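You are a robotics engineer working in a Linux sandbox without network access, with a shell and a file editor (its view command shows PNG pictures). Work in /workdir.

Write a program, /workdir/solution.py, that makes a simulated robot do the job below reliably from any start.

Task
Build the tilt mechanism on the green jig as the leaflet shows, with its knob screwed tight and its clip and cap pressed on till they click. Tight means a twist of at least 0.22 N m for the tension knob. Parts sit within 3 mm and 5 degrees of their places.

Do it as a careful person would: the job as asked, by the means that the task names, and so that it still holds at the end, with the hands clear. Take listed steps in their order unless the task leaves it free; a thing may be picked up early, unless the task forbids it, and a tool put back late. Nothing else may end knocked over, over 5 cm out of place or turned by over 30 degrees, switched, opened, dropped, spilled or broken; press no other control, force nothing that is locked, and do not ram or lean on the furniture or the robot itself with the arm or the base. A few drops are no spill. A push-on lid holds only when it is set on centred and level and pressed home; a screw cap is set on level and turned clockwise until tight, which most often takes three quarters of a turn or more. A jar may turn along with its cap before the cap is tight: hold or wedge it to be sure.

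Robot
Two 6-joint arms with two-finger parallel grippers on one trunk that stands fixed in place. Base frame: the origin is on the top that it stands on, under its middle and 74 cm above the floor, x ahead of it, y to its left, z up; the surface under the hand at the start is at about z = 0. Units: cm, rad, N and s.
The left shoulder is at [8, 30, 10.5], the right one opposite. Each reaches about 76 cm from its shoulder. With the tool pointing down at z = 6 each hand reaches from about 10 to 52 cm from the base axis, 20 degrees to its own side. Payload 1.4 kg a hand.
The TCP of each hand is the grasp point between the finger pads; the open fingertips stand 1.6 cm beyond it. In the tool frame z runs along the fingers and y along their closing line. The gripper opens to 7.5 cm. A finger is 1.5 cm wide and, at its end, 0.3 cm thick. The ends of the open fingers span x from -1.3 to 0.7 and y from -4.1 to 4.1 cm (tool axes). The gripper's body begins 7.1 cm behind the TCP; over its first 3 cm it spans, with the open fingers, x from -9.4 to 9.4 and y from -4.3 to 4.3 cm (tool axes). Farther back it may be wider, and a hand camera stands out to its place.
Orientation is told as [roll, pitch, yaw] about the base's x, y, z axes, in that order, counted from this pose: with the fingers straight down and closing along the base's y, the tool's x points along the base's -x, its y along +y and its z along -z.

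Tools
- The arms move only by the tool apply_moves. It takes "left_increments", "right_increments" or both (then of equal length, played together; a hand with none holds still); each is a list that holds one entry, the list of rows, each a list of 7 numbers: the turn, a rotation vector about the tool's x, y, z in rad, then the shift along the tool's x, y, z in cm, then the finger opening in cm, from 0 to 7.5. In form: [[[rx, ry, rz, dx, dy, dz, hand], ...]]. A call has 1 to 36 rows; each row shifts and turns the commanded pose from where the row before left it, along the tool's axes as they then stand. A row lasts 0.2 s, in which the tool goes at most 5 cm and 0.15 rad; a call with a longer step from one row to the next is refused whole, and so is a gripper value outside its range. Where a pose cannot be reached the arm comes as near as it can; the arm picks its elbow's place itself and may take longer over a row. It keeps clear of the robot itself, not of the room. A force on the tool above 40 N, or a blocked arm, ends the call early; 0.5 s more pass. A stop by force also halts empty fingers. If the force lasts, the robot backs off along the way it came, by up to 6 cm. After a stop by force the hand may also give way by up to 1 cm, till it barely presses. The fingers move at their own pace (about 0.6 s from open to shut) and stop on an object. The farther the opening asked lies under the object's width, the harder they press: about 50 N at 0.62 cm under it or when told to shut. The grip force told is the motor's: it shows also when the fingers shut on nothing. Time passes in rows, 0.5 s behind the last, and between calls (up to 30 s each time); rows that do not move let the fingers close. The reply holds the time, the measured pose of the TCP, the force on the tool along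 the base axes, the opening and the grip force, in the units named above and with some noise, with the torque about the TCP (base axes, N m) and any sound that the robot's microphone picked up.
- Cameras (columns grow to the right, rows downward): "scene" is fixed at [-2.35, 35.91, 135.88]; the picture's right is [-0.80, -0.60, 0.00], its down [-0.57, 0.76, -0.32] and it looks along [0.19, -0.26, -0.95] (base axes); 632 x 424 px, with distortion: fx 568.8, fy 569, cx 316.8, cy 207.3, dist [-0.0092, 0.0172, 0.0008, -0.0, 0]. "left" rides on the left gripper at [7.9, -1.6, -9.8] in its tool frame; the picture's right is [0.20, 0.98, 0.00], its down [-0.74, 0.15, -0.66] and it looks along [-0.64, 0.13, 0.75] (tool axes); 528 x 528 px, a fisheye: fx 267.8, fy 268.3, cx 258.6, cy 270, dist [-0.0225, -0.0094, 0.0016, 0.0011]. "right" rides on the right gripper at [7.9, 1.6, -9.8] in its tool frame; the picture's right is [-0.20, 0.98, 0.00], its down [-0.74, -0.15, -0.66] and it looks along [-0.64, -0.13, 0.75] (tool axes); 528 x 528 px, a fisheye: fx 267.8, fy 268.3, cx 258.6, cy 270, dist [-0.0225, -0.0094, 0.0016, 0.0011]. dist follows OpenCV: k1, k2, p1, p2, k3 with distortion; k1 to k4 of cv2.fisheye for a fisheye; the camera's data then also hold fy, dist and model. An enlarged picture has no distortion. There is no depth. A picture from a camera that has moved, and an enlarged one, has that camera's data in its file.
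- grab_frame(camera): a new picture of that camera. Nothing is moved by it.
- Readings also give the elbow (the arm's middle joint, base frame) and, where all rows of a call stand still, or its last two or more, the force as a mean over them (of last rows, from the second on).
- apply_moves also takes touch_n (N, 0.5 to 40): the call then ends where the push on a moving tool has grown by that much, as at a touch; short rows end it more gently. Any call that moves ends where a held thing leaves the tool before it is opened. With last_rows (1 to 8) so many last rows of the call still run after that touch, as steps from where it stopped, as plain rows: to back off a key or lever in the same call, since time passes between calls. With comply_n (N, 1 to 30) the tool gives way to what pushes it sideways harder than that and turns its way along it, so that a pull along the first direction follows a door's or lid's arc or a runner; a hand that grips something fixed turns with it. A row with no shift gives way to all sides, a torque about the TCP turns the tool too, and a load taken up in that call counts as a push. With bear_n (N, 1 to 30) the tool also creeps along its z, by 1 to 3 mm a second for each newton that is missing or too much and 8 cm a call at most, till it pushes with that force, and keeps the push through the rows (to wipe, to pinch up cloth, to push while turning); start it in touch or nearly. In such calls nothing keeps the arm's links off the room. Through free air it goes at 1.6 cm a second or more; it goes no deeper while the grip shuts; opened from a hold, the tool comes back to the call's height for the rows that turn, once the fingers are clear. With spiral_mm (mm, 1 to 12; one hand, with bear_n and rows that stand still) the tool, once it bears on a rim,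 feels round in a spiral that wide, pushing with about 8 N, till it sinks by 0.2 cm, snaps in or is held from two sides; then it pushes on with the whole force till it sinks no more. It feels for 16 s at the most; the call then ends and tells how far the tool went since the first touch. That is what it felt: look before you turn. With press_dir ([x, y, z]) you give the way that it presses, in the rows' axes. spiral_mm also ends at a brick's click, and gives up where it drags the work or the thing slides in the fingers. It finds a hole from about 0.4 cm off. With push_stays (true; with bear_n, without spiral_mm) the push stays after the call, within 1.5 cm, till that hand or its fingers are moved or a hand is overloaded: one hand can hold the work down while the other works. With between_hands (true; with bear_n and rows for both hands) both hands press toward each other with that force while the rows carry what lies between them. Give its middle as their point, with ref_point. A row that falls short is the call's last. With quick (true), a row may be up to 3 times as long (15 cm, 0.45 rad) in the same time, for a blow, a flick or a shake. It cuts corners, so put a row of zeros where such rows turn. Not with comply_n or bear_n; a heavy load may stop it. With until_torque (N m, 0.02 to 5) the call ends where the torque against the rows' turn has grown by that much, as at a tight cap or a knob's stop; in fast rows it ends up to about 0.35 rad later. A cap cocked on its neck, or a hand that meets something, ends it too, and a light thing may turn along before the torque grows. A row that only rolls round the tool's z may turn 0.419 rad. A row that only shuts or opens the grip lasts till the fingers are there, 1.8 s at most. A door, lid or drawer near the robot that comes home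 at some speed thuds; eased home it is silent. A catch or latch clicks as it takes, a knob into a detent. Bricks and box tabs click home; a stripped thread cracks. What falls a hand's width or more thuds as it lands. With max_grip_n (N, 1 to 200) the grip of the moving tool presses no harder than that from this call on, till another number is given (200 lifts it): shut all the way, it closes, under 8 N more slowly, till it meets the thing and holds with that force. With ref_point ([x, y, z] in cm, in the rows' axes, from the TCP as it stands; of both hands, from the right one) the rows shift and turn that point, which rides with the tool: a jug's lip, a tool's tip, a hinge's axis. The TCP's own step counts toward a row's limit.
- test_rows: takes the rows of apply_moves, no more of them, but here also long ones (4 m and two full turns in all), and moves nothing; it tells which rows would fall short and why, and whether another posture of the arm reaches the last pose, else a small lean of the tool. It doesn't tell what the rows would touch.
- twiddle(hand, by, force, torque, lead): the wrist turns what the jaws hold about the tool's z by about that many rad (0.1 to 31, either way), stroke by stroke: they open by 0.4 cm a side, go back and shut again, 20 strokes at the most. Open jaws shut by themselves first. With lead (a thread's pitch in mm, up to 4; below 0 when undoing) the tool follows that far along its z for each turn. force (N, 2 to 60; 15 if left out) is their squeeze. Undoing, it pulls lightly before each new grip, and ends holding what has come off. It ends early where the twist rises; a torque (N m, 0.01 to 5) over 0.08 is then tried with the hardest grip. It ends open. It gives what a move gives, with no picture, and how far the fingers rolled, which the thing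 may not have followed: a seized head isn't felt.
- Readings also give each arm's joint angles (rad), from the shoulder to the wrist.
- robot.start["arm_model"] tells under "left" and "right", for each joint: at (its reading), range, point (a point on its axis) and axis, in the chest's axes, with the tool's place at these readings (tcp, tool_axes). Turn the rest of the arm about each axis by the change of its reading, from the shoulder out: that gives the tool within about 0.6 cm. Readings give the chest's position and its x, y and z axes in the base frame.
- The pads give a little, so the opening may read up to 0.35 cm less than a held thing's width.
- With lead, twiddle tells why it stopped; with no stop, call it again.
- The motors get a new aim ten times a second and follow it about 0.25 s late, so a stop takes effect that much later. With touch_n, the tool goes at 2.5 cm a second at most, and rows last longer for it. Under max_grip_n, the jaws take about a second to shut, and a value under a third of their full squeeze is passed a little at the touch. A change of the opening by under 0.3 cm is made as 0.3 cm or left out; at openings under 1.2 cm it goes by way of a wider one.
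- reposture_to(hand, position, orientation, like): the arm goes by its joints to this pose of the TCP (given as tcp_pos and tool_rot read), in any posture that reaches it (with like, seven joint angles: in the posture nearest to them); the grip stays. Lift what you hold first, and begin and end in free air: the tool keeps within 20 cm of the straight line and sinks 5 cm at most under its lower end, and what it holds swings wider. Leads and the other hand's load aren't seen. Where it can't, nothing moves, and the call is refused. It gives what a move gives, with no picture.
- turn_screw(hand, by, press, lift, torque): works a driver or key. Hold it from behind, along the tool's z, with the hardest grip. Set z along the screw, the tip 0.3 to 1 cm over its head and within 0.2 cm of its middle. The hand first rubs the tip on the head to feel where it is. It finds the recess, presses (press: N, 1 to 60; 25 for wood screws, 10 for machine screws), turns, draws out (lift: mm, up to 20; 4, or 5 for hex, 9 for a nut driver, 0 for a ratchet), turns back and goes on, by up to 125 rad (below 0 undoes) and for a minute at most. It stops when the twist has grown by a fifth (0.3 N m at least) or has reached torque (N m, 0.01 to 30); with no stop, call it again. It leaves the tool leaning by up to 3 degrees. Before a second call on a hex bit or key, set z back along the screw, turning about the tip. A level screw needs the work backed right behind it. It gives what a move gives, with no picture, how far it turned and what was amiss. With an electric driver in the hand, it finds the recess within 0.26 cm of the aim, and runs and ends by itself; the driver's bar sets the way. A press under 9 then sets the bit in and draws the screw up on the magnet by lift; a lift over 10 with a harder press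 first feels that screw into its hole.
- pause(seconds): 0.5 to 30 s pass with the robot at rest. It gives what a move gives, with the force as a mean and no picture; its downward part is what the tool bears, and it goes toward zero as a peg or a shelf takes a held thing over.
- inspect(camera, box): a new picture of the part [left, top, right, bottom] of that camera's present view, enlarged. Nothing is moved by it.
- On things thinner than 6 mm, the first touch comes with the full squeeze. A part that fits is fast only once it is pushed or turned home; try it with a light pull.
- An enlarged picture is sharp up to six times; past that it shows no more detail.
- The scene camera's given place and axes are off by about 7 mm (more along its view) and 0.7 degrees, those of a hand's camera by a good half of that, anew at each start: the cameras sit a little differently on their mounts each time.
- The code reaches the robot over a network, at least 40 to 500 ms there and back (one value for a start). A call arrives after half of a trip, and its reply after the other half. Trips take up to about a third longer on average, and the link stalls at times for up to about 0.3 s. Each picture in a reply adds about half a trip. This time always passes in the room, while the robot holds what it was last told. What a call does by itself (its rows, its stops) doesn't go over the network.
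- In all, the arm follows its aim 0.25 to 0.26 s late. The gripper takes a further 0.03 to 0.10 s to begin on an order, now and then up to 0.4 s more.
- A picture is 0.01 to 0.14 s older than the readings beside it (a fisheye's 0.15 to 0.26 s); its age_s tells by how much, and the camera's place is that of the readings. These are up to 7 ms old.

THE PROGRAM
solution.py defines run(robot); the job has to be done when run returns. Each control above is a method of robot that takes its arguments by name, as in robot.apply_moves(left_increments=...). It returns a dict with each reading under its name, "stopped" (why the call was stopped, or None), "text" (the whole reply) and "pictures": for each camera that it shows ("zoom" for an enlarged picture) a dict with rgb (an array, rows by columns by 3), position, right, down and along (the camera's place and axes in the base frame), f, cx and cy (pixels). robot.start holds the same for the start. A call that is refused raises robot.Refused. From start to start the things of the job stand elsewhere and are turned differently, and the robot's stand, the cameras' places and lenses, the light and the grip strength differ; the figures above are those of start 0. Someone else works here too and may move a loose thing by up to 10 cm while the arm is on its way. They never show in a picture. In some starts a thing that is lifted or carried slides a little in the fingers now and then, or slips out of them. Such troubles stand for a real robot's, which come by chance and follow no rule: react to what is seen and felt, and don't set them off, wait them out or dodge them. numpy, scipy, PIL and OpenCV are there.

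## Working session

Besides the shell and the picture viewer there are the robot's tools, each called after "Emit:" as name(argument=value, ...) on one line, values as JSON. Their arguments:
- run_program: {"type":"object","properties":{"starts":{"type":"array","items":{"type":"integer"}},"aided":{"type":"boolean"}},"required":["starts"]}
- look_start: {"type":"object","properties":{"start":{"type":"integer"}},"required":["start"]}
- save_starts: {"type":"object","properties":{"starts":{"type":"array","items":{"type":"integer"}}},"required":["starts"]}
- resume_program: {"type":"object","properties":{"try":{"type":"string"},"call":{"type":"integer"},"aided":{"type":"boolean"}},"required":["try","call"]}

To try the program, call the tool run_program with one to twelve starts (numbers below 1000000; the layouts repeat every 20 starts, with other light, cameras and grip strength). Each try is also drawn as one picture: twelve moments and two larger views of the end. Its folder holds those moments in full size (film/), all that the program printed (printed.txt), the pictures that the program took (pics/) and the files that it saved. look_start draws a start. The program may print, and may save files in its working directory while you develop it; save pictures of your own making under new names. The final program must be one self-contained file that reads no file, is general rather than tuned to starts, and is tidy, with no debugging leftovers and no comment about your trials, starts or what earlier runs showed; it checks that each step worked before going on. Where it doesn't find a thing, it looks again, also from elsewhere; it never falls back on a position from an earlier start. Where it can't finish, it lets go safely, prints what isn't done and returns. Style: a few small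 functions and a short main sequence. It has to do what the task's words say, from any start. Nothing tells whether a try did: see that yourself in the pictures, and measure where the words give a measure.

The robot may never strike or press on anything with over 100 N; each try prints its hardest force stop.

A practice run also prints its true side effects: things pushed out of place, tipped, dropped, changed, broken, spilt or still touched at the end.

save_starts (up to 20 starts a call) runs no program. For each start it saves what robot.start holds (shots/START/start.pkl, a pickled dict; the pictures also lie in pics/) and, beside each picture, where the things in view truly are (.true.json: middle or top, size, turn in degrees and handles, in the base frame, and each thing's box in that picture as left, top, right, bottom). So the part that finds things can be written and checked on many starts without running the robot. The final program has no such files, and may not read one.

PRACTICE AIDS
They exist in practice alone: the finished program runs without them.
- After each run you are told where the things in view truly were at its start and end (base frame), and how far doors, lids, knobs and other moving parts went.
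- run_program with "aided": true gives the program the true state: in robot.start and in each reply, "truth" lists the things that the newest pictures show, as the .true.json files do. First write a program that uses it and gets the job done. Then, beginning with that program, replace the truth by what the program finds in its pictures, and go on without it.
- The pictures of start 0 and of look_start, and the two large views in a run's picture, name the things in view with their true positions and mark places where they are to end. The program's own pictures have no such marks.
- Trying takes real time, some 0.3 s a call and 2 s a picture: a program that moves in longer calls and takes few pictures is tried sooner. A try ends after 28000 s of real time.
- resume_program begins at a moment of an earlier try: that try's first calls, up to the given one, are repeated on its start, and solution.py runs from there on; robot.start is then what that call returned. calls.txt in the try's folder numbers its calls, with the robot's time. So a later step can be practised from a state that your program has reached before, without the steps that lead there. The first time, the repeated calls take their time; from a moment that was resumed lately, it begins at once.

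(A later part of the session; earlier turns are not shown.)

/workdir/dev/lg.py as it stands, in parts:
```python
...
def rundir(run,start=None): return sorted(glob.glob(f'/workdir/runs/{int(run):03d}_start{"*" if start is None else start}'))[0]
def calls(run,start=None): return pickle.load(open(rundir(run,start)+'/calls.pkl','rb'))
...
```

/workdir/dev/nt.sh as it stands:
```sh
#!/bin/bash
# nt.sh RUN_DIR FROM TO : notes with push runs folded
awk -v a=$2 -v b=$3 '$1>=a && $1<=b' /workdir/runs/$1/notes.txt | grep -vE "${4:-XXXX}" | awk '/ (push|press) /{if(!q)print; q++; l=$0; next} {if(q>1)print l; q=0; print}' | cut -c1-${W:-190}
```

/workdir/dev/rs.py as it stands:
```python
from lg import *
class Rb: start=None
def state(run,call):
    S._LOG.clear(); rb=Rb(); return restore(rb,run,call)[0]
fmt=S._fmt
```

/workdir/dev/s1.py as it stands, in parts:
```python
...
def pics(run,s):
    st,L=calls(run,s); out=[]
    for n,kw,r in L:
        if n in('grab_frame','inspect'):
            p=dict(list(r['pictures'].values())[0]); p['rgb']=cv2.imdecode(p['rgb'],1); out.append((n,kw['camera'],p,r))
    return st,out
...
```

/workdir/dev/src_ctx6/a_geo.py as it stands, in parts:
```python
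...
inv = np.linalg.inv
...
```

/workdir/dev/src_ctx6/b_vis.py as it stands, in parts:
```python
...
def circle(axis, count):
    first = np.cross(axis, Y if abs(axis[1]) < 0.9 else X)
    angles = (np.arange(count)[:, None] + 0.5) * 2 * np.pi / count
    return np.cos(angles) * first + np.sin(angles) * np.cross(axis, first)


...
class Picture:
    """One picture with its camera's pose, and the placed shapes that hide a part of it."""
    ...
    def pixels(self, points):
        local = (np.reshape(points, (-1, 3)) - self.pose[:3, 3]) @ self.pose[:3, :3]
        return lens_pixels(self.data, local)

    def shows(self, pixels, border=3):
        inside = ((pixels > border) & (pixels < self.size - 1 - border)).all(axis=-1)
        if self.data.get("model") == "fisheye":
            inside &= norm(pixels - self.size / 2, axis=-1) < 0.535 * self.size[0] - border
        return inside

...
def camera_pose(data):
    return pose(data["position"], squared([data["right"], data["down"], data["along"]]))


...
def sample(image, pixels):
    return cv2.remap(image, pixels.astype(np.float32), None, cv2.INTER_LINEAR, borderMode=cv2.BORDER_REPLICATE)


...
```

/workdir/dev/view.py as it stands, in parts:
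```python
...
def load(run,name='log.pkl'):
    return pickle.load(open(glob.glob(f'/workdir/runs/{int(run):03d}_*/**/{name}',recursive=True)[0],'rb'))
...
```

```bash
cd /workdir; W=170 dev/nt.sh 025_start132 828 850; cd dev; python3 lg.py 25 832 841 right 132; cat > t9.py <<'EOF'
from lg import *
st,L=calls(25,139)
ims=[]
for i,(n,kw,r) in enumerate(L[:200]):
    if n=='grab_frame' and (kw['camera']=='scene' and len(ims)<1 or i>140):
        im=cv2.imdecode(r['pictures'][kw['camera']]['rgb'],1); p=Picture(dict(r['pictures'][kw['camera']],rgb=im),camera_pose(r['pictures'][kw['camera']]))
        uv=p.pixels(np.array([9.2,-15.6,0.5]))[0]; cv2.circle(im,tuple(uv.astype(int)),16,(255,0,255),1); print(i,kw,uv)
        if p.shows(uv): ims.append(cv2.resize(im,(int(im.shape[1]*424/im.shape[0]),424)))
f=sorted(glob.glob('/workdir/runs/025_start136/ov/0887*'))[0]; ims.append(cv2.resize(cv2.imread(f)[:,:,::-1],(424,424)))
cv2.imwrite('/workdir/pics/a.png',np.hstack(ims[:3]+ims[-1:])[:,:,::-1])
EOF
python3 t9.py
```

```text
 828 grip 4.86 53.80 [0.70 -1.30 0.50] [0.21 0.00 2.25]
 831    refit 0.39 68.63 [0.03 -0.03 -0.19 -0.03 -0.00 0.02] slid 0.81 146.16 [0.16 -0.10 -0.22 -0.15 -0.03 -0.13] TAKEN
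 840    >> apply_moves stopped in row 1 (right hand): the force on the tool passed its limit at 40 N (the readings are from after the stop); the commanded pose is now the
 842 TABOO left [-7.83 -18.17 8.28]
 843 TABOO left [-6.00 -17.41 8.28]
 844 TABOO left [-8.59 -20.00 8.28]
 845 TABOO left [-9.35 -16.65 7.17]
 846 TABOO left [-6.00 -15.26 7.17]
 847 TABOO left [-10.74 -20.00 7.17]
 848 TABOO left [-5.63 -19.63 7.18]
 850 plan tension knob 3.20 right 4.99 0.79 0.05 [-18.00 -8.00 0.00] [0.00 0.00 0.00]
833 apply 2 cmd [0.00 0.00 0.00 0.06 0.08 -2.40] got [0.04 -0.04 -0.11 0.12 0.09 -1.86] F [5.1, 3.6, 12.4] [-0.19, 0.28, 0.01] w 4.86 t 802.2 
834 apply 1 cmd [-0.35 0.30 -0.06 -0.04 -0.03 0.34] got [-0.08 0.16 0.12 -0.11 0.02 0.04] F [-3.9, -3.6, 3.7] [0.07, -0.03, 0.06] w 4.86 t 803.0 
835 apply 1 cmd [-0.27 0.22 -0.12 0.02 -0.04 0.31] got [-0.20 0.21 -0.23 0.01 -0.08 0.08] F [-4.5, -4.1, -0.8] [0.03, 0.01, -0.01] w 4.86 t 803.8 
836 apply 1 cmd [-0.20 0.13 -0.00 0.01 -0.00 0.27] got [-0.35 0.38 0.11 0.01 0.05 0.17] F [-2.8, -2.6, -0.3] [0.03, -0.04, 0.01] w 4.86 t 804.5 
837 apply 1 cmd [-0.00 -0.08 -0.06 0.01 -0.02 0.18] got [0.04 0.04 -0.11 0.09 -0.07 0.12] F [-2.9, -2.0, -0.9] [0.05, 0.02, 0.0] w 4.86 t 805.3 
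838 apply 1 cmd [-0.04 -0.12 -0.00 -0.04 0.02 0.11] got [-0.25 -0.07 0.11 -0.07 -0.01 0.09] F [-1.4, -1.9, -1.9] [0.03, -0.02, 0.01] w 4.86 t 806.0 
839 apply 1 cmd [0.67 -0.31 0.35 0.03 0.02 -1.32] got [0.82 -0.88 -0.11 0.11 0.02 -0.54] F [4.5, 4.1, 14.0] [-0.17, 0.37, 0.0] w 4.86 t 806.8 
840 apply 1 cmd [0.00 0.00 0.00 0.00 0.00 0.00] got [-0.47 0.50 0.00 -0.09 -0.01 -0.12] F [4.7, 3.4, 4.9] [0.06, 0.18, 0.0] w 5.85 t 807.6 STOP
841 apply 5 cmd [0.00 0.00 0.00 0.13 0.11 6.49] got [0.00 -0.00 0.23 0.13 0.13 6.32] F [-4.1, -3.8, -1.4] [0.03, 0.02, -0.01] w 5.85 t 809.2 
3 {'camera': 'scene'} [370.05 201.81]
142 {'camera': 'left'} [39.51 45.97]
147 {'camera': 'left'} [ 96.08 206.65]
153 {'camera': 'right'} [ 317.7  -131.74]
159 {'camera': 'right'} [ 356.29 -156.28]
166 {'camera': 'right'} [387.29 -20.77]
172 {'camera': 'right'} [ 367.35 -118.4 ]
177 {'camera': 'right'} [340.06 -75.2 ]
183 {'camera': 'right'} [323.14  32.27]
190 {'camera': 'left'} [-58.2  -79.76]
```

View /workdir/pics/a.png

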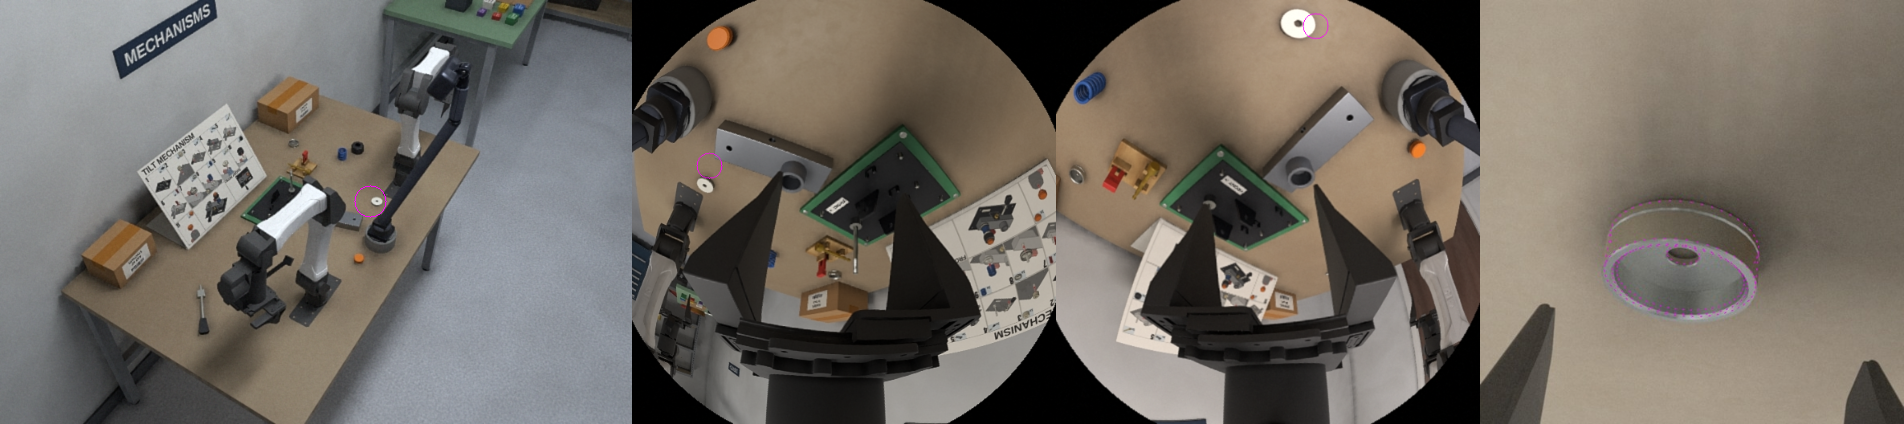

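```bash
cd /workdir/dev; cat > t9.py <<'EOF'
from lg import *
from rs import *
st,L=calls(25,128)
cp=int(sorted(glob.glob(rundir(25,128)+'/cp/*'),key=lambda f:int(f.split('/')[-1][:-4]))[0].split('/')[-1][:-4])
cell=state('025_start128',cp)
n,kw,r=[x for x in L if x[0]=='grab_frame' and x[1]['camera']=='scene'][0]
d=r['pictures']['scene']; p=Picture(dict(d,rgb=cv2.imdecode(d['rgb'],1)),inv(cell.base)@cell.scene.pose)
a=np.arange(-50,50,1/8); b=np.arange(25,-15,-1/8); A,B=np.meshgrid(a,b)
im=sample(p.data['rgb'],p.pixels(np.dstack([B,-A,0*A])).reshape(*A.shape,2))
for t in range(-50,50,10): im[::4,(t+50)*8]=(255,0,255); cv2.putText(im,str(-t),((t+50)*8+2,12),0,.4,(255,255,0))
for t in range(-10,25,10): im[(25-t)*8,::4]=(255,0,255); cv2.putText(im,str(t),(2,(25-t)*8-2),0,.4,(255,255,0))
arm=cell.arms[0]; pics=[cv2.imdecode(x[2]['pictures']['left']['rgb'],1) for x in L[:cp] if x[0]=='grab_frame' and x[1]['camera']=='left'][3:]
o=[]
for k in (0,3):
    g=(255*(pics[k]/255.)**.5).astype(np.uint8); o.append(cv2.resize(g[40:340,110:410],(400,400),interpolation=cv2.INTER_CUBIC))
cv2.imwrite('/workdir/pics/a.png',np.vstack([im,np.hstack(o)])[:,:,::-1])
EOF
python3 t9.py; python3 - <<'EOF'
import json,glob,numpy as np
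P=[]
for s in range(20):
    for t in json.load(open(glob.glob(f'/workdir/shots/{s}/pics/*scene*.true.json')[0]))['things']:
        if not any(k in t['name'] for k in('box','leaflet','plate')): P.append(t['centre'][:2])
P=np.array(P); print(P.min(0),P.max(0)); print(P[np.argsort(P[:,0])[:8]].tolist())
EOF
```

```text
[  2.  -44.1] [66.  53.2]
[[2.0, 10.7], [9.2, -15.6], [9.6, -15.9], [9.7, -14.8], [12.0, 10.5], [12.6, -14.8], [15.0, -2.2], [15.3, -11.7]]
```

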